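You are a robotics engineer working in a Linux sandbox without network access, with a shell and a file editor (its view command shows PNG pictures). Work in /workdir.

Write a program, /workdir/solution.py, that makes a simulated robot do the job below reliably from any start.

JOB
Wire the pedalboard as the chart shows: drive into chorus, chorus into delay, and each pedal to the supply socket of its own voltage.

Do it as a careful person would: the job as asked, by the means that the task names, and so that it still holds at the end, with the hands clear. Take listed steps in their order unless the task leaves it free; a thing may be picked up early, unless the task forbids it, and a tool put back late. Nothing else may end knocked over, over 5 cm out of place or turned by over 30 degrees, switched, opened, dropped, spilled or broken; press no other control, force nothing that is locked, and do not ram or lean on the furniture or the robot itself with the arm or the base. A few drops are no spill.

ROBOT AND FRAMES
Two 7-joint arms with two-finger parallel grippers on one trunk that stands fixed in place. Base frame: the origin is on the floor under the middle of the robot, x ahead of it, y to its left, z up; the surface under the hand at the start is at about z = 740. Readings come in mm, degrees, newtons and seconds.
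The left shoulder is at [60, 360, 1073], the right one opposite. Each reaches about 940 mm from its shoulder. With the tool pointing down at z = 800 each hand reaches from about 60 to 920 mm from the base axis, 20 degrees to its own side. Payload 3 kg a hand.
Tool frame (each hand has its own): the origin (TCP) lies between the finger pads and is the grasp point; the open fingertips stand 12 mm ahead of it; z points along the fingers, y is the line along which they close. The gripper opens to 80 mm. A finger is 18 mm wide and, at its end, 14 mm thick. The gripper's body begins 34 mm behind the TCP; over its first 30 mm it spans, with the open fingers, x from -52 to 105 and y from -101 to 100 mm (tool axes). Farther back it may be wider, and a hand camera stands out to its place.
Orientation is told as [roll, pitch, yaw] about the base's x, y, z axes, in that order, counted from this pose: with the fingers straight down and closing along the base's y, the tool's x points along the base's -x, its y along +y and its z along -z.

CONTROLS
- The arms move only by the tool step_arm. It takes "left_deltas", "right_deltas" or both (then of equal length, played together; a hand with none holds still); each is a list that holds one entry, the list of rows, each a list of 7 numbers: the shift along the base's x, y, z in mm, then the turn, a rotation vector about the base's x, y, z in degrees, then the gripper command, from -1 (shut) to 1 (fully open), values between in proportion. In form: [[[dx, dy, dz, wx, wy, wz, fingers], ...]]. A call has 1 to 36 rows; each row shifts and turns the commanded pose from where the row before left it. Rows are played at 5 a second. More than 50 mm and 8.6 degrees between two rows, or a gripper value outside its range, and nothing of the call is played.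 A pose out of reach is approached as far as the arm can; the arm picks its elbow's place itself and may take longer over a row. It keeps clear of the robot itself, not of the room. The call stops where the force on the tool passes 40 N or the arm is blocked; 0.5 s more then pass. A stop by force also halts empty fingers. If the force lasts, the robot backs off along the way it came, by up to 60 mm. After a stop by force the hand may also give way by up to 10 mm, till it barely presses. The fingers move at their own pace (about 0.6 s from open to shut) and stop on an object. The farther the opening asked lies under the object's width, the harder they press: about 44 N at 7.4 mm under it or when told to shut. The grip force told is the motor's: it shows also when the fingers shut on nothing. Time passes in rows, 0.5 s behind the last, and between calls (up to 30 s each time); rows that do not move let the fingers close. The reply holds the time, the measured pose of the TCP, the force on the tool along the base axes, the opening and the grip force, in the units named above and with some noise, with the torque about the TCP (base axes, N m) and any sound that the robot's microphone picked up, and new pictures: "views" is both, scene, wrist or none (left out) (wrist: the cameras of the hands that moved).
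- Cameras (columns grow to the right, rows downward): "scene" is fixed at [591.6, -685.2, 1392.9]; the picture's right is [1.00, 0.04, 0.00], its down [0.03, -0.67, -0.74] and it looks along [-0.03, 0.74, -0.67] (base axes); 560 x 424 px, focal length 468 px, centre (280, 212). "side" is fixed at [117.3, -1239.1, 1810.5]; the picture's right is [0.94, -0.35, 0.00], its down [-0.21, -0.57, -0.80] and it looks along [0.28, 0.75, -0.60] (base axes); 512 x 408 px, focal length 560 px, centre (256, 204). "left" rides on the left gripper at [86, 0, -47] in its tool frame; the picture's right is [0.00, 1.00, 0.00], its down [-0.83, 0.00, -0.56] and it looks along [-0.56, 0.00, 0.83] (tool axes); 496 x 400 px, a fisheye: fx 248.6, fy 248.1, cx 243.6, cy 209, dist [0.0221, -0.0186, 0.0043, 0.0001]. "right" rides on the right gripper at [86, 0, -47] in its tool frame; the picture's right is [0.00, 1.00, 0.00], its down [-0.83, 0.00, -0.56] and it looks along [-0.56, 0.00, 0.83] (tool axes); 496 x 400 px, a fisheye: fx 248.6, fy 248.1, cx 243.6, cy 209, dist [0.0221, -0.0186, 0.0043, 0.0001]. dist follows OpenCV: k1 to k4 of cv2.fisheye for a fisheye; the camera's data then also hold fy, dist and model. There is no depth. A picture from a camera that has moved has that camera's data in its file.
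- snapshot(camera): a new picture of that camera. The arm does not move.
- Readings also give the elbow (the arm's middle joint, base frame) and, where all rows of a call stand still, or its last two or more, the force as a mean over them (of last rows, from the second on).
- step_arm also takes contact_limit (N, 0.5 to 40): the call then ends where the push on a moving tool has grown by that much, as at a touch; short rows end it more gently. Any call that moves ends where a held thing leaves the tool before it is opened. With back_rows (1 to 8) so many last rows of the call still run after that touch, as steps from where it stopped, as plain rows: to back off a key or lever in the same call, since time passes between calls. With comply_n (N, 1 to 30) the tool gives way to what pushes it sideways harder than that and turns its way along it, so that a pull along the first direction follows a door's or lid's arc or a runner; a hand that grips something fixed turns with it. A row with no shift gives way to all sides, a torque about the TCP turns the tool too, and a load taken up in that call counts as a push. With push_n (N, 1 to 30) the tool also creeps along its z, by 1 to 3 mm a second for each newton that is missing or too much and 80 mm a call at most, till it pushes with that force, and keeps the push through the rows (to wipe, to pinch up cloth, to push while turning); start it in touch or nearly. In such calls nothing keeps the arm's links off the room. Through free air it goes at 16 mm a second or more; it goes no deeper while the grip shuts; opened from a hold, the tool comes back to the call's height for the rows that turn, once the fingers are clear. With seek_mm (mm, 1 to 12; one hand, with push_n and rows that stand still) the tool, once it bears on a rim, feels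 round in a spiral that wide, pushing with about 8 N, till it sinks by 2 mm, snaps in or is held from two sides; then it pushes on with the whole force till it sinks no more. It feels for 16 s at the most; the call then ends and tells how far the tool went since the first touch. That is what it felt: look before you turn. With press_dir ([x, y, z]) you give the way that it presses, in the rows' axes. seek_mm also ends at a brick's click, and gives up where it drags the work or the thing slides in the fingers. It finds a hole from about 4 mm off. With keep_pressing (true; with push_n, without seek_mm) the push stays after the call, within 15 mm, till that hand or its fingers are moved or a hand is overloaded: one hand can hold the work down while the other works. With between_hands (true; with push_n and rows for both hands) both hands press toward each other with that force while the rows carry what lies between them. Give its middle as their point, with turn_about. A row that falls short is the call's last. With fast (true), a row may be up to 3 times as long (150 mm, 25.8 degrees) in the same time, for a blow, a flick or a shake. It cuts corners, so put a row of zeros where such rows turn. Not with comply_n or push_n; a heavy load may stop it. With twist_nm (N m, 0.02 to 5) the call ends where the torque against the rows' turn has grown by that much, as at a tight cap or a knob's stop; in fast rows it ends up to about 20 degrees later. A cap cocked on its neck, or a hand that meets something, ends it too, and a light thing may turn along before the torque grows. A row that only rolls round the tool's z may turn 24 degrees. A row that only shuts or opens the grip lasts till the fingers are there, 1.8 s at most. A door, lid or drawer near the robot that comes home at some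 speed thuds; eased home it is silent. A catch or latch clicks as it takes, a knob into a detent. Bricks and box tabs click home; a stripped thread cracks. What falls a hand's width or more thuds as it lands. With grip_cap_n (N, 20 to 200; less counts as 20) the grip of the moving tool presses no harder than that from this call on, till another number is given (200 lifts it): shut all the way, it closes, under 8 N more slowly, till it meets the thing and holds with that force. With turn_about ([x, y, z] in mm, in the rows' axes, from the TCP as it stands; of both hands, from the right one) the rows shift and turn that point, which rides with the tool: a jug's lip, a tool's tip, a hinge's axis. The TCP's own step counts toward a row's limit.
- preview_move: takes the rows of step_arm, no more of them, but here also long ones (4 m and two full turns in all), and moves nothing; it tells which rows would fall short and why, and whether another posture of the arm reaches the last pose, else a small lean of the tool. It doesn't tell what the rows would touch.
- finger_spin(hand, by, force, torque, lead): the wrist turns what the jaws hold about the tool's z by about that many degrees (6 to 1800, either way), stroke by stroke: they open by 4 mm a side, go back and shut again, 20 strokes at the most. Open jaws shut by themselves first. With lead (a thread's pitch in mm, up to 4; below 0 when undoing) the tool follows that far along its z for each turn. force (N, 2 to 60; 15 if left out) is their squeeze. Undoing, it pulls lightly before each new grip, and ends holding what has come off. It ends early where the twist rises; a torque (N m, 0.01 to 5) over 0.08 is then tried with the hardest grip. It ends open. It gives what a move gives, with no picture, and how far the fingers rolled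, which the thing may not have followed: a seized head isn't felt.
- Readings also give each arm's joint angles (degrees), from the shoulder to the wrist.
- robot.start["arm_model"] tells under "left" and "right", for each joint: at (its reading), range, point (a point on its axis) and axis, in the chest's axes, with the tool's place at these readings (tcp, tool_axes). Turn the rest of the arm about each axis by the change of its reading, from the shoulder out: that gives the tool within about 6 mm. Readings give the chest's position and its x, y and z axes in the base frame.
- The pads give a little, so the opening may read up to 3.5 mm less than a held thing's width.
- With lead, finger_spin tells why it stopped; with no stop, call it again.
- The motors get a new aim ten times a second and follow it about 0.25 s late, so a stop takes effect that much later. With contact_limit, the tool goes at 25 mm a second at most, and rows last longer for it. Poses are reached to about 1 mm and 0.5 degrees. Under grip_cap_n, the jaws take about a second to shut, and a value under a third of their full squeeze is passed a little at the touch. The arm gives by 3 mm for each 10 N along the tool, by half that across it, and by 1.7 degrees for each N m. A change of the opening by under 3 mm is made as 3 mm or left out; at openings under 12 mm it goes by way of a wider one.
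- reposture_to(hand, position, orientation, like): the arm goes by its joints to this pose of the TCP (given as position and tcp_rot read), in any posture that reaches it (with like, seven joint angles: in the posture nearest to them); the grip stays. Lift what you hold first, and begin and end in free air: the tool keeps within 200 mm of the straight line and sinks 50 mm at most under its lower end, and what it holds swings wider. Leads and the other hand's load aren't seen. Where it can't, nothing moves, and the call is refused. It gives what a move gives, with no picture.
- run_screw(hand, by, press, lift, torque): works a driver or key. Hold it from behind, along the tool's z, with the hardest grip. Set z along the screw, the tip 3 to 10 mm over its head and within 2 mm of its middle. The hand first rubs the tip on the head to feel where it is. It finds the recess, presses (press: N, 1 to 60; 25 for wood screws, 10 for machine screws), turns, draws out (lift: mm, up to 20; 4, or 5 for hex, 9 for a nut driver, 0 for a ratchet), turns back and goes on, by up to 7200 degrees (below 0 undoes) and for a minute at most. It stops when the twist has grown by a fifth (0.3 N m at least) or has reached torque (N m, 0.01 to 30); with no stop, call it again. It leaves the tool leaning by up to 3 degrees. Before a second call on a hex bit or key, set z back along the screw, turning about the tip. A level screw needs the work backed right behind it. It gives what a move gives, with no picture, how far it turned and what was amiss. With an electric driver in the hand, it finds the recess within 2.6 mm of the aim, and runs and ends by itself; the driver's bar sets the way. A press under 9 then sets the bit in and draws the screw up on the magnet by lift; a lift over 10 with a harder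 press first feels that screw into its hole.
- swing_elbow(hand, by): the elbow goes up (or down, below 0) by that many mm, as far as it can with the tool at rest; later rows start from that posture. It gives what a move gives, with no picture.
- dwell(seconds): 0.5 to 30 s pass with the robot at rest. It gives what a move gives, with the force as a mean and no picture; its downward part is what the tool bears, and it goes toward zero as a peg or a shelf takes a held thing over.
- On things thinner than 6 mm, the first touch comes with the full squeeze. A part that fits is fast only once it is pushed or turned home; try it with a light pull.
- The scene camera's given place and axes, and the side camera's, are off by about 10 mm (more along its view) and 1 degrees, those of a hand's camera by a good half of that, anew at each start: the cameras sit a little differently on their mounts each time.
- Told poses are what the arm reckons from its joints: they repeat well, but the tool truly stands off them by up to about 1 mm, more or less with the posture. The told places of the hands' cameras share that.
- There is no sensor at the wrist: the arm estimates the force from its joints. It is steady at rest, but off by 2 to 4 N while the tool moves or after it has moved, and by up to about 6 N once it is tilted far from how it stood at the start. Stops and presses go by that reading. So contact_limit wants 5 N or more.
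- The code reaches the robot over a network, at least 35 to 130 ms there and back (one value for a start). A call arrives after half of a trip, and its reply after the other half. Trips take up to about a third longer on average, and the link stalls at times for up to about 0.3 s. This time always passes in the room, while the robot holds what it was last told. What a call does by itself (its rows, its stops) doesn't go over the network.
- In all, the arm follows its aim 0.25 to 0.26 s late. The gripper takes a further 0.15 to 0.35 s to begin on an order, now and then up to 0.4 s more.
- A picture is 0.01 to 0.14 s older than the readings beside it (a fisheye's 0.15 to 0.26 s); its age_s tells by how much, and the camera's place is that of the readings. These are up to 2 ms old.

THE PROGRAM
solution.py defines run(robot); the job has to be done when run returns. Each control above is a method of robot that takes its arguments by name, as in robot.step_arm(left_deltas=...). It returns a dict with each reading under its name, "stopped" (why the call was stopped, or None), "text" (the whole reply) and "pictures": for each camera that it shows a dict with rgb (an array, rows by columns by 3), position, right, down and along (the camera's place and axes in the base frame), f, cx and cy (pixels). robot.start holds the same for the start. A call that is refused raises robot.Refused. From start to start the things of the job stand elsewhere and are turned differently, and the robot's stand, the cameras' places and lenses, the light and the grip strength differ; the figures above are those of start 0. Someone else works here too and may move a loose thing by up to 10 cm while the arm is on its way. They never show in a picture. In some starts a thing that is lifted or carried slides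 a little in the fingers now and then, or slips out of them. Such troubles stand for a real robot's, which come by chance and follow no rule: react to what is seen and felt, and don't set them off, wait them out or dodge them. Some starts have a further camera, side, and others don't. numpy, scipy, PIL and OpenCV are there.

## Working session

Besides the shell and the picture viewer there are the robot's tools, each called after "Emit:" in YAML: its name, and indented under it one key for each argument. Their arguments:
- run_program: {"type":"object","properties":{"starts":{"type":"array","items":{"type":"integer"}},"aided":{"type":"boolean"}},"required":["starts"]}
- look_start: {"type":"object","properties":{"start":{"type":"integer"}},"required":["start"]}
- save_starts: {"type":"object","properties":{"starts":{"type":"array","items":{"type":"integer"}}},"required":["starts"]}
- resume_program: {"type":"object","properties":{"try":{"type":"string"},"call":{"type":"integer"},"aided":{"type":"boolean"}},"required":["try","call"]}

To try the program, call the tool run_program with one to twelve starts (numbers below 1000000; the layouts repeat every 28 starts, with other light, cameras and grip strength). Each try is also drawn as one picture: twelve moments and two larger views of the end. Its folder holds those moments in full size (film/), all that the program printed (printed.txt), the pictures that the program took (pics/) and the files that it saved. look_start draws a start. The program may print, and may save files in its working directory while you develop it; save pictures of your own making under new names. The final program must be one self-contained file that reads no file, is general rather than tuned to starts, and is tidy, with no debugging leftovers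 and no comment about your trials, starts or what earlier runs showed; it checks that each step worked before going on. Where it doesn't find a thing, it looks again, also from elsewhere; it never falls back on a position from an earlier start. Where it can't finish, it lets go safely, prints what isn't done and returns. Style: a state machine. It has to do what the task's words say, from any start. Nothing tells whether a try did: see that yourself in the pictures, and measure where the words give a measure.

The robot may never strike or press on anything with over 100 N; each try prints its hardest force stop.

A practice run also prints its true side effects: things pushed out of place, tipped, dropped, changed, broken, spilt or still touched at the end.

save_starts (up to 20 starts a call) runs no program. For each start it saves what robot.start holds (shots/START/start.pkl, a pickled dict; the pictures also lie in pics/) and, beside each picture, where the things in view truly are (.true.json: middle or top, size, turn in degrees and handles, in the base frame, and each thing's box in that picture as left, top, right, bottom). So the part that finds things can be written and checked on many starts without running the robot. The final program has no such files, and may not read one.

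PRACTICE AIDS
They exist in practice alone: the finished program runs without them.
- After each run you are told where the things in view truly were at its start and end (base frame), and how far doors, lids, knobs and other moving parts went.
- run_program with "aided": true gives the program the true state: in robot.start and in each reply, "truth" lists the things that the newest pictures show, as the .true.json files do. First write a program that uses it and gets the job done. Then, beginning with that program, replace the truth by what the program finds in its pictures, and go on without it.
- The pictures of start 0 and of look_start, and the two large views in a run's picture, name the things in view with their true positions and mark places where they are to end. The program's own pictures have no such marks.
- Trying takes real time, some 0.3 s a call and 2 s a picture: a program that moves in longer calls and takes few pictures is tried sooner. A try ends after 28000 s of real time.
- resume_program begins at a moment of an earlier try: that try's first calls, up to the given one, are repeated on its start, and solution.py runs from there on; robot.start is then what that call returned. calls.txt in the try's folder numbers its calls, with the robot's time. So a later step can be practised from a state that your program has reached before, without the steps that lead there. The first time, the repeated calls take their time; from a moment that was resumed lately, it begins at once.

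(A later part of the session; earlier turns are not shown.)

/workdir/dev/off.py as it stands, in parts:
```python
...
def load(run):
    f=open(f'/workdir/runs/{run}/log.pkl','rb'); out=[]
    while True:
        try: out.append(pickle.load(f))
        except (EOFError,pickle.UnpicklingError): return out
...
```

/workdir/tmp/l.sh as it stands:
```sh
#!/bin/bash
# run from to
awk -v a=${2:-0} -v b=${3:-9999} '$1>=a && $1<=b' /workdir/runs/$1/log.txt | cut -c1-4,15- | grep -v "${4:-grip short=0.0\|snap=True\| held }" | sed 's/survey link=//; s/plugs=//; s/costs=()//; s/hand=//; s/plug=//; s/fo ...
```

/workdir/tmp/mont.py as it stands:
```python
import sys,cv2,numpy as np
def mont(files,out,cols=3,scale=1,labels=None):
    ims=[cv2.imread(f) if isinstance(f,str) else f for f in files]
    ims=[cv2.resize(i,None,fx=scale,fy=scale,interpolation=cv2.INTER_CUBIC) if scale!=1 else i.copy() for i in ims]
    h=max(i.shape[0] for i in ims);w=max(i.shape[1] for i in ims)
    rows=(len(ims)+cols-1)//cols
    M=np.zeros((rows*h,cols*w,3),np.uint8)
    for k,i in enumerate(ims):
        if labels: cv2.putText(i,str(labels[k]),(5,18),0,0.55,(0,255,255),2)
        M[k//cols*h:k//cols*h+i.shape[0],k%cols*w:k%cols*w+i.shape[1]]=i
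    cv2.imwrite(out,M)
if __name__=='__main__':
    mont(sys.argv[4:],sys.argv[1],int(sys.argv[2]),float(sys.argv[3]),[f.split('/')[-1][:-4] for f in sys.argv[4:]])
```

Emit:
run_program:
  starts: [19,20,49,22,23,25,26,27,63,68,69,36]
  aided: true

```text
start 19: the program ran to its end; ended at 603 s after 308 calls; force stops 0; side effects: none; picture: runs/029_start19/film.png
truly, at the start (base frame, mm): patch lead middle [701.0, 285.0, 743.0]; patch plug middle [718.0, 410.0, 747.0], turned 173.0 degrees; patch plug middle [687.0, 160.0, 747.0], turned -7.0 degrees; patch lead middle [693.0, -129.0, 743.0]; patch plug middle [715.0, -5.0, 747.0], turned 170.0 degrees; patch plug middle [673.0, -253.0, 747.0], turned -10.0 degrees; power lead middle [539.0, 86.0, 742.0]; power plug middle [569.0, 329.0, 745.0], turned 173.0 degrees; power plug middle [509.0, -158.0, 745.0], turned 173.0 degrees; power lead middle [591.0, 2.0, 742.0]; power plug middle [605.0, 247.0, 745.0], turned 177.0 degrees; power plug middle [577.0, -244.0, 745.0], turned 177.0 degrees; power lead middle [650.0, 133.0, 742.0]; power plug middle [649.0, 379.0, 745.0], turned -180.0 degrees; power plug middle [650.0, -112.0, 745.0], turned -180.0 degrees; switch ring middle [614.0, -406.0, 757.0], turned -90.0 degrees
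truly, at the end (base frame, mm): patch lead middle [653.0, 191.0, 765.0]; patch plug middle [727.0, 219.0, 776.0], turned 91.0 degrees; patch plug middle [727.0, 163.0, 776.0], turned 92.0 degrees; patch lead middle [652.0, 74.0, 766.0]; patch plug middle [727.0, 45.0, 776.0], turned 90.0 degrees; patch plug middle [727.0, 101.0, 776.0], turned 90.0 degrees; power lead middle [609.0, -5.0, 753.0]; power plug middle [717.0, 132.0, 776.0], turned 93.0 degrees; power plug middle [717.0, -151.0, 776.0], turned 80.0 degrees; power lead middle [591.0, -48.0, 755.0]; power plug middle [717.0, 14.0, 776.0], turned 103.0 degrees; power plug middle [717.0, -120.0, 776.0], turned 88.0 degrees; power lead middle [624.0, 83.0, 754.0]; power plug middle [717.0, 250.0, 776.0], turned 107.0 degrees; power plug middle [717.0, -89.0, 776.0], turned -70.0 degrees; thumb wheel middle [566.0, -406.0, 758.0], turned -90.0 degrees
APPROACH: the plug isn't where it was seen
APPROACH: the plug isn't where it was seen
The pedalboard is wired.

start 20: the program ran to its end; ended at 537 s after 266 calls; force stops 0; side effects: none; picture: runs/029_start20/film.png
truly, at the start (base frame, mm): patch lead middle [637.0, 124.0, 743.0]; patch plug middle [642.0, 250.0, 747.0], turned 178.0 degrees; patch plug middle [634.0, -2.0, 747.0], turned -2.0 degrees; patch lead middle [628.0, -307.0, 743.0]; patch plug middle [622.0, -181.0, 747.0], turned -177.0 degrees; patch plug middle [637.0, -432.0, 747.0], turned 3.0 degrees; power lead middle [472.0, -54.0, 742.0]; power plug middle [464.0, 192.0, 745.0], turned 1.0 degrees; power plug middle [481.0, -299.0, 745.0], turned -178.0 degrees; power lead middle [515.0, -161.0, 742.0]; power plug middle [504.0, 82.0, 745.0], turned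 -8.0 degrees; power plug middle [554.0, -402.0, 745.0], turned -170.0 degrees; power lead middle [617.0, -14.0, 742.0]; power plug middle [573.0, 228.0, 745.0], turned -170.0 degrees; power plug middle [662.0, -256.0, 745.0], turned -170.0 degrees; thumb wheel middle [516.0, -556.0, 758.0], turned -90.0 degrees
truly, at the end (base frame, mm): patch lead middle [603.0, 41.0, 766.0]; patch plug middle [677.0, 69.0, 776.0], turned 91.0 degrees; patch plug middle [677.0, 13.0, 776.0], turned 87.0 degrees; patch lead middle [603.0, -71.0, 767.0]; patch plug middle [677.0, -49.0, 776.0], turned 91.0 degrees; patch plug middle [677.0, -105.0, 776.0], turned 89.0 degrees; power lead middle [560.0, -152.0, 754.0]; power plug middle [667.0, -301.0, 777.0], turned 124.0 degrees; power plug middle [667.0, -18.0, 776.0], turned 46.0 degrees; power lead middle [574.0, -66.0, 754.0]; power plug middle [667.0, 100.0, 776.0], turned 156.0 degrees; power plug middle [667.0, -239.0, 776.0], turned -61.0 degrees; power lead middle [542.0, -206.0, 755.0]; power plug middle [667.0, -270.0, 776.0], turned 154.0 degrees; power plug middle [667.0, -136.0, 777.0], turned 78.0 degrees; thumb wheel middle [516.0, -556.0, 758.0], turned -90.0 degrees
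SURVEY: stopped in row 10 (left hand): the arm was blocked; the commanded pose is now the measured one
SURVEY: stopped in row 10 (left hand): the arm was blocked; the commanded pose is now the measured one
The pedalboard is wired.

start 49: the program ran to its end; ended at 664 s after 332 calls; force stops 0; side effects: none; picture: runs/029_start49/film.png
truly, at the start (base frame, mm): patch lead middle [633.0, 175.0, 745.0]; patch plug middle [603.0, 298.0, 747.0], turned 15.0 degrees; patch plug middle [648.0, 50.0, 747.0], turned -173.0 degrees; patch lead middle [636.0, -256.0, 743.0]; patch plug middle [632.0, -130.0, 747.0], turned -178.0 degrees; patch plug middle [643.0, -382.0, 747.0], turned 3.0 degrees; power lead middle [567.0, -150.0, 742.0]; power plug middle [605.0, 92.0, 745.0], turned 170.0 degrees; power plug middle [524.0, -392.0, 745.0], turned 169.0 degrees; power lead middle [500.0, -51.0, 742.0]; power plug middle [491.0, 189.0, 745.0], turned -169.0 degrees; power plug middle [408.0, -258.0, 745.0], turned -51.0 degrees; power lead middle [667.0, -11.0, 742.0]; power plug middle [689.0, 234.0, 746.0], turned 14.0 degrees; power plug middle [654.0, -256.0, 745.0], turned -179.0 degrees; switch ring middle [564.0, -506.0, 757.0], turned -90.0 degrees
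truly, at the end (base frame, mm): patch lead middle [602.0, -29.0, 767.0]; patch plug middle [677.0, 1.0, 776.0], turned -90.0 degrees; patch plug middle [677.0, -55.0, 776.0], turned -90.0 degrees; patch lead middle [603.0, 96.0, 765.0]; patch plug middle [677.0, 119.0, 776.0], turned 93.0 degrees; patch plug middle [677.0, 63.0, 776.0], turned 89.0 degrees; power lead middle [559.0, -102.0, 754.0]; power plug middle [667.0, 32.0, 776.0], turned -100.0 degrees; power plug middle [667.0, -251.0, 776.0], turned -68.0 degrees; power lead middle [575.0, -16.0, 755.0]; power plug middle [667.0, -189.0, 776.0], turned -94.0 degrees; power plug middle [667.0, 150.0, 776.0], turned 86.0 degrees; power lead middle [544.0, -163.0, 756.0]; power plug middle [667.0, -220.0, 776.0], turned -140.0 degrees; power plug middle [667.0, -86.0, 776.0], turned 83.0 degrees; thumb wheel middle [516.0, -506.0, 758.0], turned -90.0 degrees
APPROACH: the plug isn't where it was seen
APPROACH: the plug isn't where it was seen
INSERT: the power plug didn't go home
The pedalboard is wired.

start 22: the program ran to its end; ended at 553 s after 268 calls; force stops 0; side effects: none; picture: runs/029_start22/film.png
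truly, at the start (base frame, mm): patch lead middle [684.0, 260.0, 743.0]; patch plug middle [698.0, 385.0, 747.0], turned 174.0 degrees; patch plug middle [672.0, 134.0, 747.0], turned -6.0 degrees; patch lead middle [668.0, -234.0, 743.0]; patch plug middle [632.0, -113.0, 747.0], turned -163.0 degrees; patch plug middle [705.0, -354.0, 747.0], turned 17.0 degrees; power lead middle [508.0, -90.0, 742.0]; power plug middle [504.0, 156.0, 745.0], turned -179.0 degrees; power plug middle [512.0, -336.0, 745.0], turned -179.0 degrees; power lead middle [584.0, 85.0, 743.0]; power plug middle [609.0, 329.0, 745.0], turned 175.0 degrees; power plug middle [563.0, -160.0, 745.0], turned -5.0 degrees; power lead middle [630.0, -63.0, 742.0]; power plug middle [662.0, 177.0, 745.0], turned -14.0 degrees; power plug middle [637.0, -308.0, 745.0], turned -175.0 degrees; switch ring middle [564.0, -456.0, 757.0], turned -90.0 degrees
truly, at the end (base frame, mm): patch lead middle [603.0, 140.0, 766.0]; patch plug middle [677.0, 169.0, 776.0], turned 91.0 degrees; patch plug middle [677.0, 113.0, 776.0], turned 87.0 degrees; patch lead middle [603.0, 24.0, 766.0]; patch plug middle [677.0, -5.0, 776.0], turned 91.0 degrees; patch plug middle [677.0, 51.0, 776.0], turned 89.0 degrees; power lead middle [543.0, -117.0, 758.0]; power plug middle [667.0, -36.0, 776.0], turned 86.0 degrees; power plug middle [667.0, -170.0, 776.0], turned -91.0 degrees; power lead middle [574.0, 33.0, 755.0]; power plug middle [667.0, -139.0, 776.0], turned 91.0 degrees; power plug middle [667.0, 200.0, 776.0], turned 79.0 degrees; power lead middle [559.0, -56.0, 754.0]; power plug middle [667.0, 82.0, 776.0], turned 172.0 degrees; power plug middle [667.0, -201.0, 776.0], turned 87.0 degrees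; thumb wheel middle [516.0, -456.0, 758.0], turned -90.0 degrees
APPROACH: the plug isn't where it was seen
The pedalboard is wired.

start 23: the program ran to its end; ended at 546 s after 282 calls; force stops 0; side effects: none; picture: runs/029_start23/film.png
truly, at the start (base frame, mm): patch lead middle [631.0, 243.0, 745.0]; patch plug middle [614.0, 368.0, 747.0], turned -172.0 degrees; patch plug middle [657.0, 120.0, 747.0], turned 11.0 degrees; patch lead middle [677.0, -224.0, 743.0]; patch plug middle [660.0, -100.0, 747.0], turned -174.0 degrees; patch plug middle [708.0, -346.0, 747.0], turned 16.0 degrees; power lead middle [505.0, 115.0, 742.0]; power plug middle [532.0, 359.0, 745.0], turned 174.0 degrees; power plug middle [478.0, -129.0, 745.0], turned 174.0 degrees; power lead middle [614.0, 83.0, 744.0]; power plug middle [675.0, 321.0, 745.0], turned 173.0 degrees; power plug middle [560.0, -153.0, 745.0], turned 3.0 degrees; power lead middle [614.0, 19.0, 742.0]; power plug middle [586.0, 260.0, 745.0], turned -179.0 degrees; power plug middle [647.0, -223.0, 745.0], turned -174.0 degrees; switch ring middle [564.0, -456.0, 757.0], turned -90.0 degrees
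truly, at the end (base frame, mm): patch lead middle [603.0, 140.0, 767.0]; patch plug middle [677.0, 169.0, 776.0], turned 90.0 degrees; patch plug middle [677.0, 113.0, 776.0], turned 90.0 degrees; patch lead middle [603.0, 24.0, 766.0]; patch plug middle [677.0, -5.0, 776.0], turned 91.0 degrees; patch plug middle [677.0, 51.0, 776.0], turned 90.0 degrees; power lead middle [559.0, -57.0, 753.0]; power plug middle [667.0, 82.0, 776.0], turned 92.0 degrees; power plug middle [667.0, -201.0, 776.0], turned 79.0 degrees; power lead middle [574.0, 35.0, 754.0]; power plug middle [667.0, -139.0, 776.0], turned 92.0 degrees; power plug middle [667.0, 200.0, 776.0], turned -87.0 degrees; power lead middle [542.0, -101.0, 756.0]; power plug middle [667.0, -170.0, 776.0], turned 121.0 degrees; power plug middle [667.0, -36.0, 776.0], turned 83.0 degrees; thumb wheel middle [516.0, -456.0, 758.0], turned -90.0 degrees
The pedalboard is wired.

start 25: the program ran to its end; ended at 635 s after 316 calls; force stops 0; side effects: none; picture: runs/029_start25/film.png
truly, at the start (base frame, mm): patch lead middle [690.0, 351.0, 743.0]; patch plug middle [720.0, 473.0, 747.0], turned 167.0 degrees; patch plug middle [662.0, 228.0, 747.0], turned -13.0 degrees; patch lead middle [709.0, -68.0, 743.0]; patch plug middle [695.0, 56.0, 747.0], turned -178.0 degrees; patch plug middle [742.0, -189.0, 747.0], turned 17.0 degrees; power lead middle [558.0, 117.0, 742.0]; power plug middle [554.0, 363.0, 745.0], turned -179.0 degrees; power plug middle [561.0, -129.0, 745.0], turned -179.0 degrees; power lead middle [713.0, 137.0, 743.0]; power plug middle [712.0, 382.0, 745.0], turned -179.0 degrees; power plug middle [690.0, -105.0, 746.0], turned -30.0 degrees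; power lead middle [613.0, 108.0, 742.0]; power plug middle [613.0, 354.0, 745.0], turned 180.0 degrees; power plug middle [614.0, -137.0, 745.0], turned 180.0 degrees; switch ring middle [614.0, -356.0, 757.0], turned -90.0 degrees
truly, at the end (base frame, mm): patch lead middle [653.0, 241.0, 766.0]; patch plug middle [727.0, 269.0, 776.0], turned 91.0 degrees; patch plug middle [727.0, 213.0, 776.0], turned 88.0 degrees; patch lead middle [652.0, 123.0, 767.0]; patch plug middle [727.0, 95.0, 776.0], turned 91.0 degrees; patch plug middle [727.0, 151.0, 776.0], turned 90.0 degrees; power lead middle [609.0, 43.0, 753.0]; power plug middle [717.0, -101.0, 776.0], turned 94.0 degrees; power plug middle [717.0, 182.0, 776.0], turned 87.0 degrees; power lead middle [591.0, 2.0, 756.0]; power plug middle [717.0, 64.0, 776.0], turned -111.0 degrees; power plug middle [717.0, -70.0, 776.0], turned 82.0 degrees; power lead middle [624.0, 133.0, 754.0]; power plug middle [717.0, 300.0, 776.0], turned 93.0 degrees; power plug middle [717.0, -39.0, 776.0], turned 81.0 degrees; thumb wheel middle [566.0, -356.0, 758.0], turned -90.0 degrees
APPROACH: the plug isn't where it was seen
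APPROACH: the plug isn't where it was seen
The pedalboard is wired.

start 26: the program ran to its end; ended at 559 s after 287 calls; force stops 0; side effects: none; picture: runs/029_start26/film.png
truly, at the start (base frame, mm): patch lead middle [660.0, 249.0, 743.0]; patch plug middle [707.0, 366.0, 747.0], turned 158.0 degrees; patch plug middle [615.0, 132.0, 747.0], turned -21.0 degrees; patch lead middle [624.0, -158.0, 743.0]; patch plug middle [623.0, -32.0, 747.0], turned -179.0 degrees; patch plug middle [627.0, -284.0, 747.0], turned 1.0 degrees; power lead middle [482.0, -43.0, 742.0]; power plug middle [501.0, 202.0, 745.0], turned 175.0 degrees; power plug middle [463.0, -288.0, 745.0], turned 175.0 degrees; power lead middle [534.0, 3.0, 742.0]; power plug middle [557.0, 248.0, 745.0], turned 175.0 degrees; power plug middle [512.0, -241.0, 745.0], turned 175.0 degrees; power lead middle [586.0, -13.0, 742.0]; power plug middle [588.0, 232.0, 745.0], turned 179.0 degrees; power plug middle [584.0, -259.0, 745.0], turned 179.0 degrees; switch ring middle [564.0, -456.0, 757.0], turned -90.0 degrees
truly, at the end (base frame, mm): patch lead middle [603.0, 141.0, 766.0]; patch plug middle [677.0, 169.0, 776.0], turned 90.0 degrees; patch plug middle [677.0, 113.0, 776.0], turned 87.0 degrees; patch lead middle [603.0, 29.0, 766.0]; patch plug middle [677.0, 51.0, 776.0], turned 91.0 degrees; patch plug middle [677.0, -5.0, 776.0], turned 89.0 degrees; power lead middle [559.0, -55.0, 754.0]; power plug middle [667.0, -201.0, 776.0], turned 95.0 degrees; power plug middle [667.0, 82.0, 776.0], turned 89.0 degrees; power lead middle [574.0, 34.0, 755.0]; power plug middle [667.0, 200.0, 776.0], turned 107.0 degrees; power plug middle [667.0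, -139.0, 776.0], turned -80.0 degrees; power lead middle [542.0, -104.0, 755.0]; power plug middle [667.0, -36.0, 776.0], turned 99.0 degrees; power plug middle [667.0, -170.0, 776.0], turned 89.0 degrees; thumb wheel middle [516.0, -456.0, 758.0], turned -90.0 degrees
APPROACH: the plug isn't where it was seen
APPROACH: the plug isn't where it was seen
The pedalboard is wired.

start 27: the program ran to its end; ended at 542 s after 264 calls; force stops 0; side effects: none; picture: runs/029_start27/film.png
truly, at the start (base frame, mm): patch lead middle [665.0, 216.0, 743.0]; patch plug middle [667.0, 342.0, 747.0], turned 179.0 degrees; patch plug middle [665.0, 90.0, 747.0], turned -1.0 degrees; patch lead middle [714.0, -132.0, 743.0]; patch plug middle [705.0, -6.0, 747.0], turned 5.0 degrees; patch plug middle [717.0, -258.0, 747.0], turned -179.0 degrees; power lead middle [551.0, 185.0, 742.0]; power plug middle [577.0, 430.0, 745.0], turned 174.0 degrees; power plug middle [524.0, -59.0, 745.0], turned 174.0 degrees; power lead middle [610.0, -33.0, 742.0]; power plug middle [593.0, 212.0, 745.0], turned -176.0 degrees; power plug middle [628.0, -278.0, 745.0], turned -176.0 degrees; power lead middle [719.0, 151.0, 742.0]; power plug middle [719.0, 397.0, 745.0], turned 180.0 degrees; power plug middle [719.0, -94.0, 745.0], turned 180.0 degrees; switch ring middle [614.0, -406.0, 757.0], turned -90.0 degrees
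truly, at the end (base frame, mm): patch lead middle [653.0, 191.0, 766.0]; patch plug middle [727.0, 219.0, 776.0], turned 91.0 degrees; patch plug middle [727.0, 163.0, 776.0], turned 86.0 degrees; patch lead middle [653.0, 73.0, 766.0]; patch plug middle [727.0, 45.0, 776.0], turned -92.0 degrees; patch plug middle [727.0, 101.0, 776.0], turned -88.0 degrees; power lead middle [624.0, 84.0, 755.0]; power plug middle [717.0, 250.0, 776.0], turned -107.0 degrees; power plug middle [717.0, -89.0, 776.0], turned -85.0 degrees; power lead middle [610.0, -3.0, 754.0]; power plug middle [717.0, 132.0, 776.0], turned -95.0 degrees; power plug middle [717.0, -151.0, 776.0], turned -57.0 degrees; power lead middle [592.0, -56.0, 755.0]; power plug middle [717.0, -120.0, 776.0], turned -91.0 degrees; power plug middle [717.0, 14.0, 776.0], turned 82.0 degrees; thumb wheel middle [566.0, -406.0, 758.0], turned -90.0 degrees
APPROACH: the plug isn't where it was seen
The pedalboard is wired.

start 63: the program ran to its end; ended at 697 s after 346 calls; force stops 0; side effects: none; picture: runs/029_start63/film.png
truly, at the start (base frame, mm): patch lead middle [660.0, 98.0, 743.0]; patch plug middle [650.0, 224.0, 747.0], turned -175.0 degrees; patch plug middle [673.0, -27.0, 747.0], turned 5.0 degrees; patch lead middle [646.0, -139.0, 743.0]; patch plug middle [625.0, -15.0, 747.0], turned -170.0 degrees; patch plug middle [669.0, -263.0, 747.0], turned 10.0 degrees; power lead middle [474.0, -41.0, 742.0]; power plug middle [462.0, 205.0, 745.0], turned -177.0 degrees; power plug middle [485.0, -286.0, 745.0], turned -177.0 degrees; power lead middle [565.0, 100.0, 743.0]; power plug middle [593.0, 344.0, 745.0], turned -5.0 degrees; power plug middle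 [540.0, -145.0, 745.0], turned 178.0 degrees; power lead middle [567.0, -43.0, 744.0]; power plug middle [586.0, 199.0, 745.0], turned 172.0 degrees; power plug middle [546.0, -284.0, 745.0], turned -8.0 degrees; switch ring middle [564.0, -456.0, 757.0], turned -90.0 degrees
truly, at the end (base frame, mm): patch lead middle [603.0, 27.0, 768.0]; patch plug middle [677.0, -5.0, 776.0], turned -90.0 degrees; patch plug middle [677.0, 51.0, 776.0], turned -90.0 degrees; patch lead middle [603.0, 141.0, 765.0]; patch plug middle [676.0, 169.0, 776.0], turned 92.0 degrees; patch plug middle [677.0, 113.0, 776.0], turned 61.0 degrees; power lead middle [542.0, -105.0, 755.0]; power plug middle [667.0, -170.0, 776.0], turned 93.0 degrees; power plug middle [667.0, -36.0, 776.0], turned 88.0 degrees; power lead middle [574.0, 32.0, 754.0]; power plug middle [667.0, 200.0, 776.0], turned -91.0 degrees; power plug middle [667.0, -139.0, 776.0], turned -88.0 degrees; power lead middle [559.0, -56.0, 754.0]; power plug middle [667.0, 82.0, 776.0], turned -97.0 degrees; power plug middle [667.0, -201.0, 776.0], turned -88.0 degrees; thumb wheel middle [516.0, -456.0, 758.0], turned -90.0 degrees
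GRIP: the fingers shut to 22.9 mm, which isn't the plug
GRIP: the fingers shut to 22.9 mm, which isn't the plug
The pedalboard is wired.

start 68: the program ran to its end; ended at 637 s after 321 calls; force stops 0; side effects: none; picture: runs/029_start68/film.png
truly, at the start (base frame, mm): patch lead middle [685.0, 218.0, 743.0]; patch plug middle [711.0, 341.0, 747.0], turned 168.0 degrees; patch plug middle [660.0, 94.0, 747.0], turned -12.0 degrees; patch lead middle [670.0, -271.0, 743.0]; patch plug middle [659.0, -146.0, 747.0], turned -174.0 degrees; patch plug middle [683.0, -396.0, 747.0], turned 6.0 degrees; power lead middle [471.0, -45.0, 742.0]; power plug middle [517.0, 197.0, 745.0], turned 169.0 degrees; power plug middle [425.0, -286.0, 745.0], turned 169.0 degrees; power lead middle [555.0, -164.0, 742.0]; power plug middle [539.0, 82.0, 745.0], turned -176.0 degrees; power plug middle [572.0, -409.0, 745.0], turned -177.0 degrees; power lead middle [583.0, -11.0, 742.0]; power plug middle [570.0, 234.0, 745.0], turned -177.0 degrees; power plug middle [596.0, -256.0, 745.0], turned -177.0 degrees; switch ring middle [564.0, -506.0, 757.0], turned -90.0 degrees
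truly, at the end (base frame, mm): patch lead middle [603.0, 91.0, 765.0]; patch plug middle [677.0, 119.0, 776.0], turned 92.0 degrees; patch plug middle [677.0, 63.0, 776.0], turned 87.0 degrees; patch lead middle [603.0, -21.0, 766.0]; patch plug middle [677.0, 1.0, 776.0], turned 91.0 degrees; patch plug middle [677.0, -55.0, 776.0], turned 90.0 degrees; power lead middle [559.0, -101.0, 754.0]; power plug middle [667.0, -251.0, 775.0], turned 76.0 degrees; power plug middle [667.0, 32.0, 776.0], turned 86.0 degrees; power lead middle [575.0, -15.0, 754.0]; power plug middle [667.0, 150.0, 776.0], turned -93.0 degrees; power plug middle [667.0, -189.0, 776.0], turned 90.0 degrees; power lead middle [542.0, -157.0, 754.0]; power plug middle [667.0, -220.0, 776.0], turned 90.0 degrees; power plug middle [667.0, -86.0, 776.0], turned 89.0 degrees; thumb wheel middle [516.0, -506.0, 758.0], turned -90.0 degrees
APPROACH: the plug isn't where it was seen
APPROACH: the plug isn't where it was seen
APPROACH: the plug isn't where it was seen
The pedalboard is wired.

start 69: the program ran to its end; ended at 580 s after 304 calls; force stops 0; side effects: none; picture: runs/029_start69/film.png
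truly, at the start (base frame, mm): patch lead middle [690.0, 232.0, 743.0]; patch plug middle [711.0, 357.0, 747.0], turned 171.0 degrees; patch plug middle [671.0, 108.0, 747.0], turned -9.0 degrees; patch lead middle [737.0, -191.0, 743.0]; patch plug middle [698.0, -72.0, 747.0], turned -165.0 degrees; patch plug middle [793.0, -304.0, 747.0], turned 29.0 degrees; power lead middle [540.0, 9.0, 742.0]; power plug middle [545.0, 255.0, 745.0], turned 179.0 degrees; power plug middle [538.0, -237.0, 745.0], turned -1.0 degrees; power lead middle [574.0, 140.0, 743.0]; power plug middle [615.0, 383.0, 745.0], turned -9.0 degrees; power plug middle [520.0, -99.0, 746.0], turned 175.0 degrees; power lead middle [667.0, -51.0, 742.0]; power plug middle [707.0, 191.0, 745.0], turned 170.0 degrees; power plug middle [626.0, -293.0, 745.0], turned 170.0 degrees; thumb wheel middle [566.0, -406.0, 758.0], turned -90.0 degrees
truly, at the end (base frame, mm): patch lead middle [653.0, 191.0, 766.0]; patch plug middle [727.0, 219.0, 776.0], turned 91.0 degrees; patch plug middle [727.0, 163.0, 776.0], turned 87.0 degrees; patch lead middle [652.0, 74.0, 766.0]; patch plug middle [727.0, 45.0, 776.0], turned 90.0 degrees; patch plug middle [727.0, 101.0, 776.0], turned 89.0 degrees; power lead middle [609.0, -8.0, 753.0]; power plug middle [717.0, -151.0, 776.0], turned 93.0 degrees; power plug middle [716.0, 132.0, 777.0], turned 43.0 degrees; power lead middle [624.0, 84.0, 755.0]; power plug middle [717.0, 250.0, 776.0], turned -96.0 degrees; power plug middle [717.0, -89.0, 776.0], turned -87.0 degrees; power lead middle [592.0, -46.0, 755.0]; power plug middle [717.0, 14.0, 776.0], turned -101.0 degrees; power plug middle [717.0, -120.0, 776.0], turned 87.0 degrees; thumb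 wheel middle [566.0, -406.0, 758.0], turned -90.0 degrees
APPROACH: the plug isn't where it was seen
APPROACH: the plug isn't where it was seen
APPROACH: the plug isn't where it was seen
APPROACH: the plug isn't where it was seen
The pedalboard is wired.

start 36: the program ran to its end; ended at 594 s after 295 calls; force stops 0; side effects: none; picture: runs/029_start36/film.png
truly, at the start (base frame, mm): patch lead middle [681.0, 227.0, 743.0]; patch plug middle [708.0, 350.0, 747.0], turned 168.0 degrees; patch plug middle [656.0, 104.0, 747.0], turned -16.0 degrees; patch lead middle [690.0, -79.0, 744.0]; patch plug middle [712.0, 45.0, 747.0], turned 176.0 degrees; patch plug middle [674.0, -203.0, 747.0], turned -8.0 degrees; power lead middle [554.0, 25.0, 742.0]; power plug middle [561.0, 271.0, 745.0], turned 178.0 degrees; power plug middle [547.0, -221.0, 745.0], turned 178.0 degrees; power lead middle [672.0, 124.0, 742.0]; power plug middle [631.0, 367.0, 745.0], turned -171.0 degrees; power plug middle [713.0, -118.0, 745.0], turned -174.0 degrees; power lead middle [606.0, 93.0, 742.0]; power plug middle [587.0, 338.0, 745.0], turned -176.0 degrees; power plug middle [625.0, -152.0, 745.0], turned -176.0 degrees; thumb wheel middle [566.0, -456.0, 758.0], turned -90.0 degrees
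truly, at the end (base frame, mm): patch lead middle [653.0, 141.0, 766.0]; patch plug middle [727.0, 169.0, 776.0], turned -91.0 degrees; patch plug middle [727.0, 113.0, 776.0], turned -87.0 degrees; patch lead middle [653.0, 20.0, 767.0]; patch plug middle [727.0, 51.0, 776.0], turned 90.0 degrees; patch plug middle [727.0, -5.0, 776.0], turned 90.0 degrees; power lead middle [591.0, -101.0, 755.0]; power plug middle [717.0, -36.0, 776.0], turned -91.0 degrees; power plug middle [717.0, -170.0, 776.0], turned -80.0 degrees; power lead middle [625.0, 33.0, 754.0]; power plug middle [717.0, 200.0, 776.0], turned 93.0 degrees; power plug middle [717.0, -139.0, 776.0], turned 72.0 degrees; power lead middle [609.0, -54.0, 753.0]; power plug middle [717.0, 82.0, 776.0], turned 92.0 degrees; power plug middle [717.0, -201.0, 776.0], turned -88.0 degrees; thumb wheel middle [566.0, -456.0, 758.0], turned -90.0 degrees
GRIP: the fingers shut to 17.4 mm, which isn't the plug
The pedalboard is wired.
```

```bash
cd /workdir; cp -r src old/v029; for s in 19 20 49 22 25 26 27 68 69; do echo == $s; bash tmp/l.sh 029_start$s | grep -B3 "!!" | grep -v "^--" | cut -c1-135; done
```

```text
== 19
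190 power n=4 (394,-126@-115:0.73) costs=(-8.2 18.2 18.4) exp=[ 369.9 -175.9]
192 PLAN right 394,-126@-115:0.73 g=(-4 0 10 180) yaw=65 to=(supply 2) cost=11.1
194 close ()
194 !! the plug isn't where it was seen
200 power n=3 (393,-127@-116:0.72) costs=(-5.8 19.7 19.8) exp=[ 369.9 -175.9]
202 PLAN right 393,-127@-116:0.72 g=(-4 0 10 180) yaw=63.6 to=(supply 2) cost=29.5
204 close ()
204 !! the plug isn't where it was seen
== 20
193 close (327,-10@116:0.99)
209 power n=6 (572,227@100:0.97 661,-251@-78:0.80) exp=[320. 9.8]
210 STOP tag=survey why=stopped in row 10 (left hand): the arm was blocked; the commanded pose is now the measured one
210 !! stopped in row 10 (left hand): the arm was blocked; the commanded pose is now the measured one
216 power n=5 (573,228@100:0.97 662,-255@-78:0.86) exp=[320. 9.8]
217 STOP tag=survey why=stopped in row 10 (left hand): the arm was blocked; the commanded pose is now the measured one
217 !! stopped in row 10 (left hand): the arm was blocked; the commanded pose is now the measured one
== 49
145 power n=8 (332,83@121:0.65) costs=(12.7 29 29) exp=[320.9 119.8]
147 PLAN right 332,83@121:0.65 g=(-4 0 -10 0) yaw=120.8 to=(drive 1) cost=12.9
149 close ()
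149 !! the plug isn't where it was seen
157 power n=9 (319,96@132:0.69) costs=(6.4 29.2 31.5) exp=[320.9 119.8]
159 PLAN right 319,96@132:0.69 g=(-4 0 -10 0) yaw=131.7 to=(drive 1) cost=23.8
161 close (307,103@-49:0.76)
161 !! the plug isn't where it was seen
272 push off=[ 2.6 1.1 -0.9 -0.1 19.6 0.1] snap=False w=9.9
275 seek off=[-1.1 1.2 -1.2 -0.1 0.4 -0.7] snap=False w=9.9
278 push off=[ 1.1 1.1 -1.9 -0.1 1.8 0. ] snap=False w=9.9
279 !! the power plug didn't go home
== 22
195 power n=7 (322,101@128:0.68) costs=(12.5 37 41) exp=[319.7 108.2]
197 PLAN right 322,101@128:0.68 g=(-4 0 0 0) yaw=128 to=(chorus 1) cost=9.7
199 close ()
199 !! the plug isn't where it was seen
== 25
208 power n=7 (373,-103@-125:0.61) costs=(34.6 46.9 50.1) exp=[ 369.6 -126.6]
210 PLAN right 373,-103@-125:0.61 g=(-4 0 10 180) yaw=54.6 to=(supply 2) cost=14.6
212 close ()
212 !! the plug isn't where it was seen
219 power n=8 (373,-103@-127:0.61) costs=(27.5 42.4 43.1) exp=[ 369.6 -126.6]
221 PLAN right 373,-103@-127:0.61 g=(-4 0 10 180) yaw=53.1 to=(supply 2) cost=32.6
223 close ()
223 !! the plug isn't where it was seen
== 26
148 power n=9 (334,-87@-123:0.72) costs=(-24.2 3.2 4.1) exp=[ 320.6 -108.3]
150 PLAN left 334,-87@-123:0.72 g=(-4 0 -10 0) yaw=-122.9 to=(supply 0) cost=9.7
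152 close ()
152 !! the plug isn't where it was seen
159 power n=9 (334,-86@-123:0.70) costs=(-26 -0.3 0.3) exp=[ 320.6 -108.3]
161 PLAN left 334,-86@-123:0.70 g=(-4 0 -10 0) yaw=-123.1 to=(supply 0) cost=28.3
163 close ()
163 !! the plug isn't where it was seen
== 27
144 power n=7 (392,-14@-116:0.72) costs=(-21.8 3.8 12.8) exp=[371.5 -58.6]
146 PLAN left 392,-14@-116:0.72 g=(-4 0 -10 0) yaw=-115.8 to=(supply 0) cost=11.2
148 close ()
148 !! the plug isn't where it was seen
== 68
193 power n=8 (311,35@129:0.68) costs=(5.5 28.1 31.5) exp=[319.8 59. ]
195 PLAN right 311,35@129:0.68 g=(-4 0 0 0) yaw=128.6 to=(chorus 1) cost=9.6
197 close ()
197 !! the plug isn't where it was seen
203 power n=6 (312,34@127:0.67) costs=(2.5 24.4 29.7) exp=[319.8 59. ]
205 PLAN right 312,34@127:0.67 g=(-4 0 0 0) yaw=126.6 to=(chorus 1) cost=27.9
207 close ()
207 !! the plug isn't where it was seen
290 power n=5 (306,68@133:0.68) costs=(21.1 45 52.7) exp=[319.8 90. ]
292 PLAN right 306,68@133:0.68 g=(-4 0 0 0) yaw=132.5 to=(delay 1) cost=9.8
294 close ()
294 !! the plug isn't where it was seen
== 69
187 power n=6 (400,-126@-124:0.74) costs=(-1 22.6 23.6) exp=[ 371.9 -176.7]
189 PLAN right 400,-126@-124:0.74 g=(-4 0 10 180) yaw=55.5 to=(supply 2) cost=10.8
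191 close ()
191 !! the plug isn't where it was seen
197 power n=5 (400,-127@-124:0.75) costs=(-0.3 24 24.5) exp=[ 371.9 -176.7]
199 PLAN right 400,-127@-124:0.75 g=(-4 0 10 180) yaw=55.9 to=(supply 2) cost=28.5
201 close ()
201 !! the plug isn't where it was seen
255 power n=6 (395,172@115:0.65) costs=(26.5 45 47.1) exp=[371.7 189.6]
257 PLAN right 395,172@115:0.65 g=(-4 0 0 0) yaw=114.6 to=(delay 1) cost=10.5
259 close ()
259 !! the plug isn't where it was seen
267 power n=7 (396,171@116:0.66) costs=(25.9 44.3 44.9) exp=[371.7 189.6]
269 PLAN right 396,171@116:0.66 g=(-4 0 0 0) yaw=115.9 to=(delay 1) cost=28.3
271 close ()
271 !! the plug isn't where it was seen
```

```bash
cd /workdir; cat tmp/c.py; cat tmp/m.py; grep -h "gaps" runs/029_*/log.txt
```

```text
exec(open('/workdir/dev/off.py').read())
ims=[];lab=[]
for a in sys.argv[1:]:
    run,call=a.split(':'); L=load(run); board,_=getboard(L)
    i=[k for k,e in enumerate(L) if e['kind']=='note' and e['name']=='close' and e['call']<=int(call)][-1]; e=L[i]
    seated=[n for n in note(L,'survey') if n['call']<e['call']][-1]['seated']
    v=views(L[i-1:i])[0]; kind=PATCH if e['plug'][0]=='patch' else POWER; c=e['plug'][1]
    T=Map([v],board,seated,c-75,c+75,0.5,kind.diameter/2)
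    P=find_plugs(T,kind,1.2,0.65); print(a,e['call'],[LOG.P(p) for p in P])
    ims+=[draw(T,P),draw(T,[],layer=T.black+.5*T.red+.25*(1-T.seen))]; lab+=[a[4:],'']
mont(ims,'tmp/o.png',4 if len(ims)<9 else 6,labels=lab)
exec(open('/workdir/dev/off.py').read())
ims=[];lab=[]
for a in sys.argv[1:]:
    if ':' in a: run,a=a.split(':'); L=load(run)
    call=[n['call'] for n in note(L,'survey') if n['call']<=int(a)][-1]
    board,V,n=survey_at(L,call)
    kind=PATCH if n['link'][0]=='patch' else POWER
    corners = np.array([board.place(out, board.middle() + left, 0)[:2] for out in (-60, 480) for left in (-425, 425)])
    T=Map(V,board,n['seated'],corners.min(0),corners.max(0),1.0,5.0)
    P=[p for p in find_plugs(T,kind) if p.score>0.75]
    ims.append(cv2.resize(draw(T,P),None,fx=.7,fy=.7,interpolation=cv2.INTER_AREA)); lab.append(run[4:]+':'+str(call))
mont(ims,'tmp/o.png',min(3,len(ims)),labels=lab)
307  599 1212 gaps gaps=(0.5 0.5 0.5 0.0 0.0 0.5 0.5 0.5 0.5 0.5)
265  533 1114 gaps gaps=(1.0 0.5 0.5 0.5 0.5 0.5 0.5 0.0 1.0 0.0)
267  550 1205 gaps gaps=(-0.5 0.0 0.0 0.0 0.0 0.5 0.0 0.0 0.5 0.0)
281  542 1159 gaps gaps=(0.0 0.5 0.5 0.0 0.0 0.0 0.0 0.0 1.0 0.0)
315  630 1258 gaps gaps=(-0.5 0.0 0.0 0.5 -0.5 1.0 0.5 0.5 1.0 0.5)
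286  556 1157 gaps gaps=(0.5 0.5 0.5 0.0 0.5 0.5 0.5 0.5 0.5 0.0)
263  538 1162 gaps gaps=(-0.5 0.0 0.0 0.5 0.0 0.0 0.0 0.0 0.5 0.0)
294  590 1332 gaps gaps=(0.5 0.5 0.5 0.0 0.0 0.0 0.5 0.0 0.0 0.0)
331  660 1353 gaps gaps=(0.5 0.5 0.5 0.5 0.5 0.0 0.0 -0.5 0.5 -0.5)
345  693 1438 gaps gaps=(1.0 0.5 0.5 0.5 0.0 -0.5 0.5 0.0 0.5 0.0)
320  633 1345 gaps gaps=(0.5 0.5 0.5 0.5 0.5 0.0 0.5 0.0 0.5 -0.5)
303  576 1182 gaps gaps=(0.0 0.5 0.5 0.0 0.5 0.0 0.0 0.0 0.0 0.5)
```

```bash
cd /workdir; python3 tmp/c.py 029_start19:194 029_start49:149 029_start22:199 029_start25:212 029_start26:152 029_start68:197; cp tmp/o.png tmp/a.png; python3 tmp/m.py 029_start19:190 029_start26:148 029_start68:193
```

```text
029_start19:194 194 ['382,-148@-114:0.97']
029_start49:149 149 ['297,114@133:0.94', '305,106@-48:0.78']
029_start22:199 199 ['309,115@128:0.99']
029_start25:212 212 ['357,-121@-126:0.93']
029_start26:152 152 ['324,-102@-122:0.99']
029_start68:197 197 ['294,50@133:0.99']
```

View /workdir/tmp/a.png

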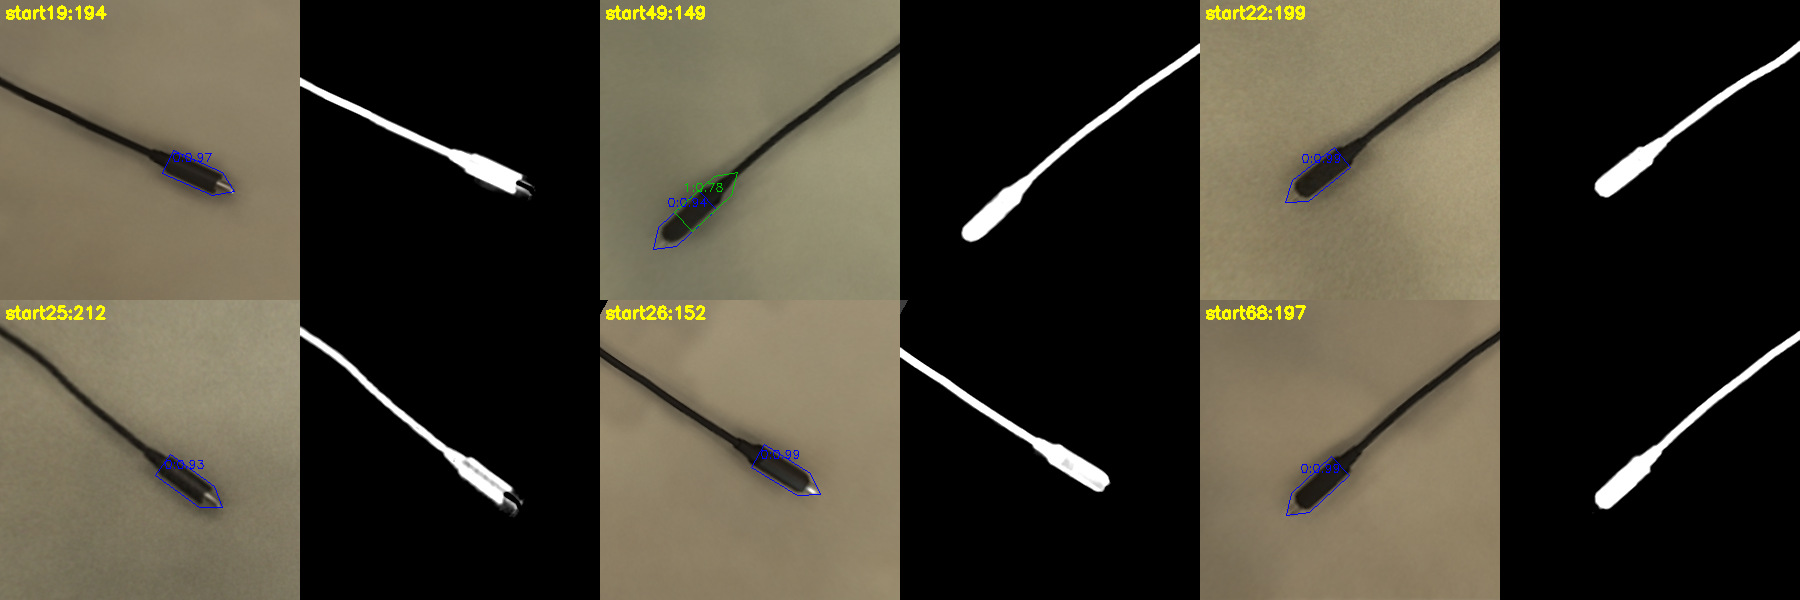

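View /workdir/tmp/o.png

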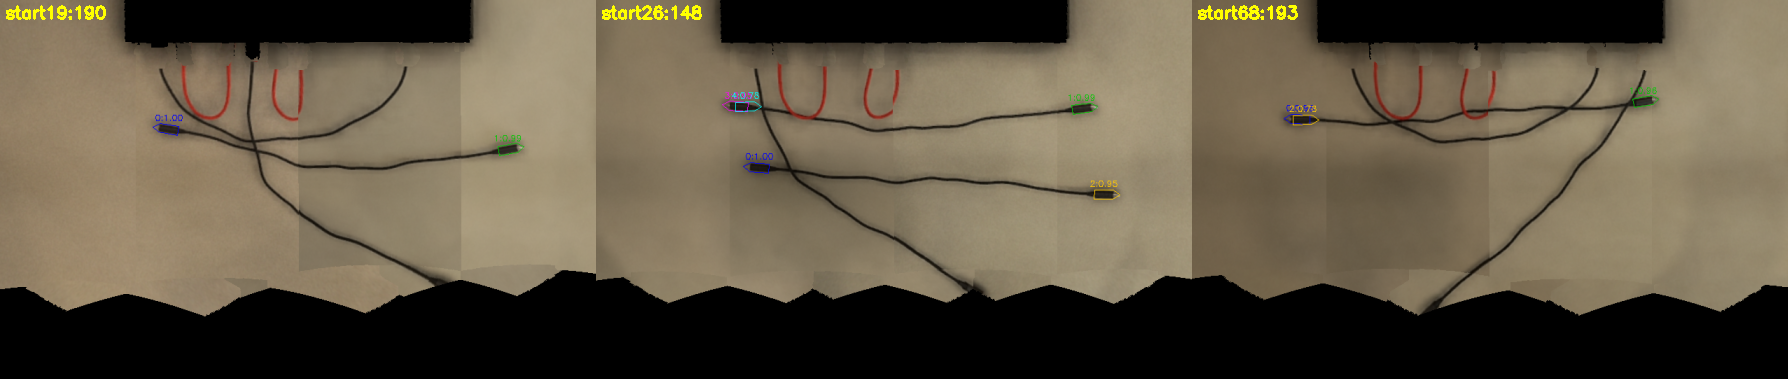

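```bash
cd /workdir; bash tmp/l.sh 029_start20 200 232; python3 - <<'E'
exec(open('dev/off.py').read())
L=load('029_start20')
for e in L:
    if e['kind']=='move' and 203<=e['call']<=225:
        r=e['reading']; print(e['call'],e['tag'],{h:np.round(p[-1]) for h,p in e['paths'].items() if len(p)},'L',r['left_position'],r['left_tcp_rot'],r['left_joint angles'],r['left_elbow'],r['left_contact_force'],(e['stopped'] or '')[:30])
E
sed -n 206,218p runs/029_start20/calls.txt | tr '\n' ';'
```

```text
209 power n=6 (572,227@100:0.97 661,-251@-78:0.80) exp=[320. 9.8]
210 STOP tag=survey why=stopped in row 10 (left hand): the arm was blocked; the commanded pose is now the measured one
210 !! stopped in row 10 (left hand): the arm was blocked; the commanded pose is now the measured one
216 power n=5 (573,228@100:0.97 662,-255@-78:0.86) exp=[320. 9.8]
217 STOP tag=survey why=stopped in row 10 (left hand): the arm was blocked; the commanded pose is now the measured one
217 !! stopped in row 10 (left hand): the arm was blocked; the commanded pose is now the measured one
224 power n=6 (572,228@100:0.98 661,-247@-76:0.77) exp=[320. 9.8]
226 PLAN right 572,228@100:0.98 g=(-4 0 -10 0) yaw=100.3 to=(supply 1) cost=2.9
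228 close (572,229@100:0.98)
203 survey {'left': array([582., 258., 959.,   0.,  18.,  -0.]), 'right': array([ 581., -202.,  959.,    0.,   18.,   -0.])} L [581.9, 257.6, 958.8] [-0.1, 18.0, -0.1] [27.6, 15.4, -18.6, 114.0, 8.2, 69.5, 4.7] [213.1, 310.0, 1357.1] [-1.3, -1.1, 0.6] 
206 survey {'left': array([581.,  28., 959.,   0.,  18.,  -0.]), 'right': array([ 580., -432.,  959.,    0.,   18.,   -0.])} L [581.3, 27.6, 958.7] [0.2, 18.0, 0.0] [37.1, 28.0, -8.4, 94.3, 12.9, 74.5, 23.7] [242.9, 237.0, 1314.0] [-1.0, -2.2, 1.2] 
210 survey {'left': array([ 440.,  372., 1080.,    0.,    0.,    0.])} L [445.3, 358.7, 1074.2] [0.0, 0.7, -0.2] [21.4, -30.1, -19.5, 146.2, -10.7, 63.6, 9.1] [-14.8, 419.0, 1384.9] [-0.7, -1.1, 1.1] stopped in row 10 (left hand):
211 survey {'left': array([582., 258., 959.,   0.,  18.,  -0.]), 'right': array([ 581., -202.,  959.,    0.,   18.,   -0.])} L [581.1, 257.2, 958.8] [0.1, 18.0, -0.2] [27.2, 15.3, -18.0, 114.0, 7.8, 69.5, 5.0] [212.9, 310.0, 1357.1] [0.3, -1.3, 0.4] 
214 survey {'left': array([581.,  28., 959.,   0.,  18.,  -0.]), 'right': array([ 580., -432.,  959.,    0.,   18.,   -0.])} L [581.3, 27.9, 958.7] [-0.2, 18.0, -0.2] [36.5, 27.8, -7.8, 94.5, 12.9, 74.2, 23.6] [242.9, 238.0, 1313.9] [-2.4, -0.4, -0.9] 
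217 survey {'left': array([ 440.,  372., 1080.,    0.,    0.,    0.])} L [441.1, 368.3, 1078.6] [-0.2, 0.0, 0.0] [22.7, -32.2, -21.9, 146.8, -12.6, 64.1, 9.5] [-24.1, 429.0, 1381.1] [-1.2, -2.4, 0.6] stopped in row 10 (left hand):
218 survey {'left': array([582., 258., 959.,   0.,  18.,  -0.]), 'right': array([ 581., -202.,  959.,    0.,   18.,   -0.])} L [581.8, 257.4, 958.0] [-0.1, 17.8, 0.0] [29.6, 15.5, -20.7, 114.1, 8.8, 69.3, 4.4] [212.9, 307.0, 1356.9] [-1.4, -1.3, 1.4] 
221 survey {'left': array([581.,  28., 959.,   0.,  18.,  -0.]), 'right': array([ 580., -432.,  959.,    0.,   18.,   -0.])} L [580.8, 27.8, 958.9] [0.1, 17.9, -0.3] [40.6, 28.1, -12.6, 94.5, 14.7, 74.6, 22.3] [239.0, 230.7, 1314.0] [-1.4, -2.0, 0.7] 
225 survey {'left': array([ 440.,  372., 1080.,    0.,    0.,    0.])} L [439.5, 371.9, 1079.6] [-0.1, 0.0, -0.2] [9.7, -30.8, -10.5, 147.2, -5.9, 63.3, 3.0] [-28.1, 390.1, 1385.9] [0.5, -0.8, 1.2] 
206 414.3 s step_arm;207 414.3 s snapshot;208 414.4 s snapshot;209 415.6 s reposture_to;210 420.2 s step_arm;211 422.8 s step_arm;212 422.9 s snapshot;213 422.9 s snapshot;214 425.5 s step_arm;215 425.6 s snapshot;216 425.7 s snapshot;217 429.6 s step_arm;218 432.2 s step_arm;
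```

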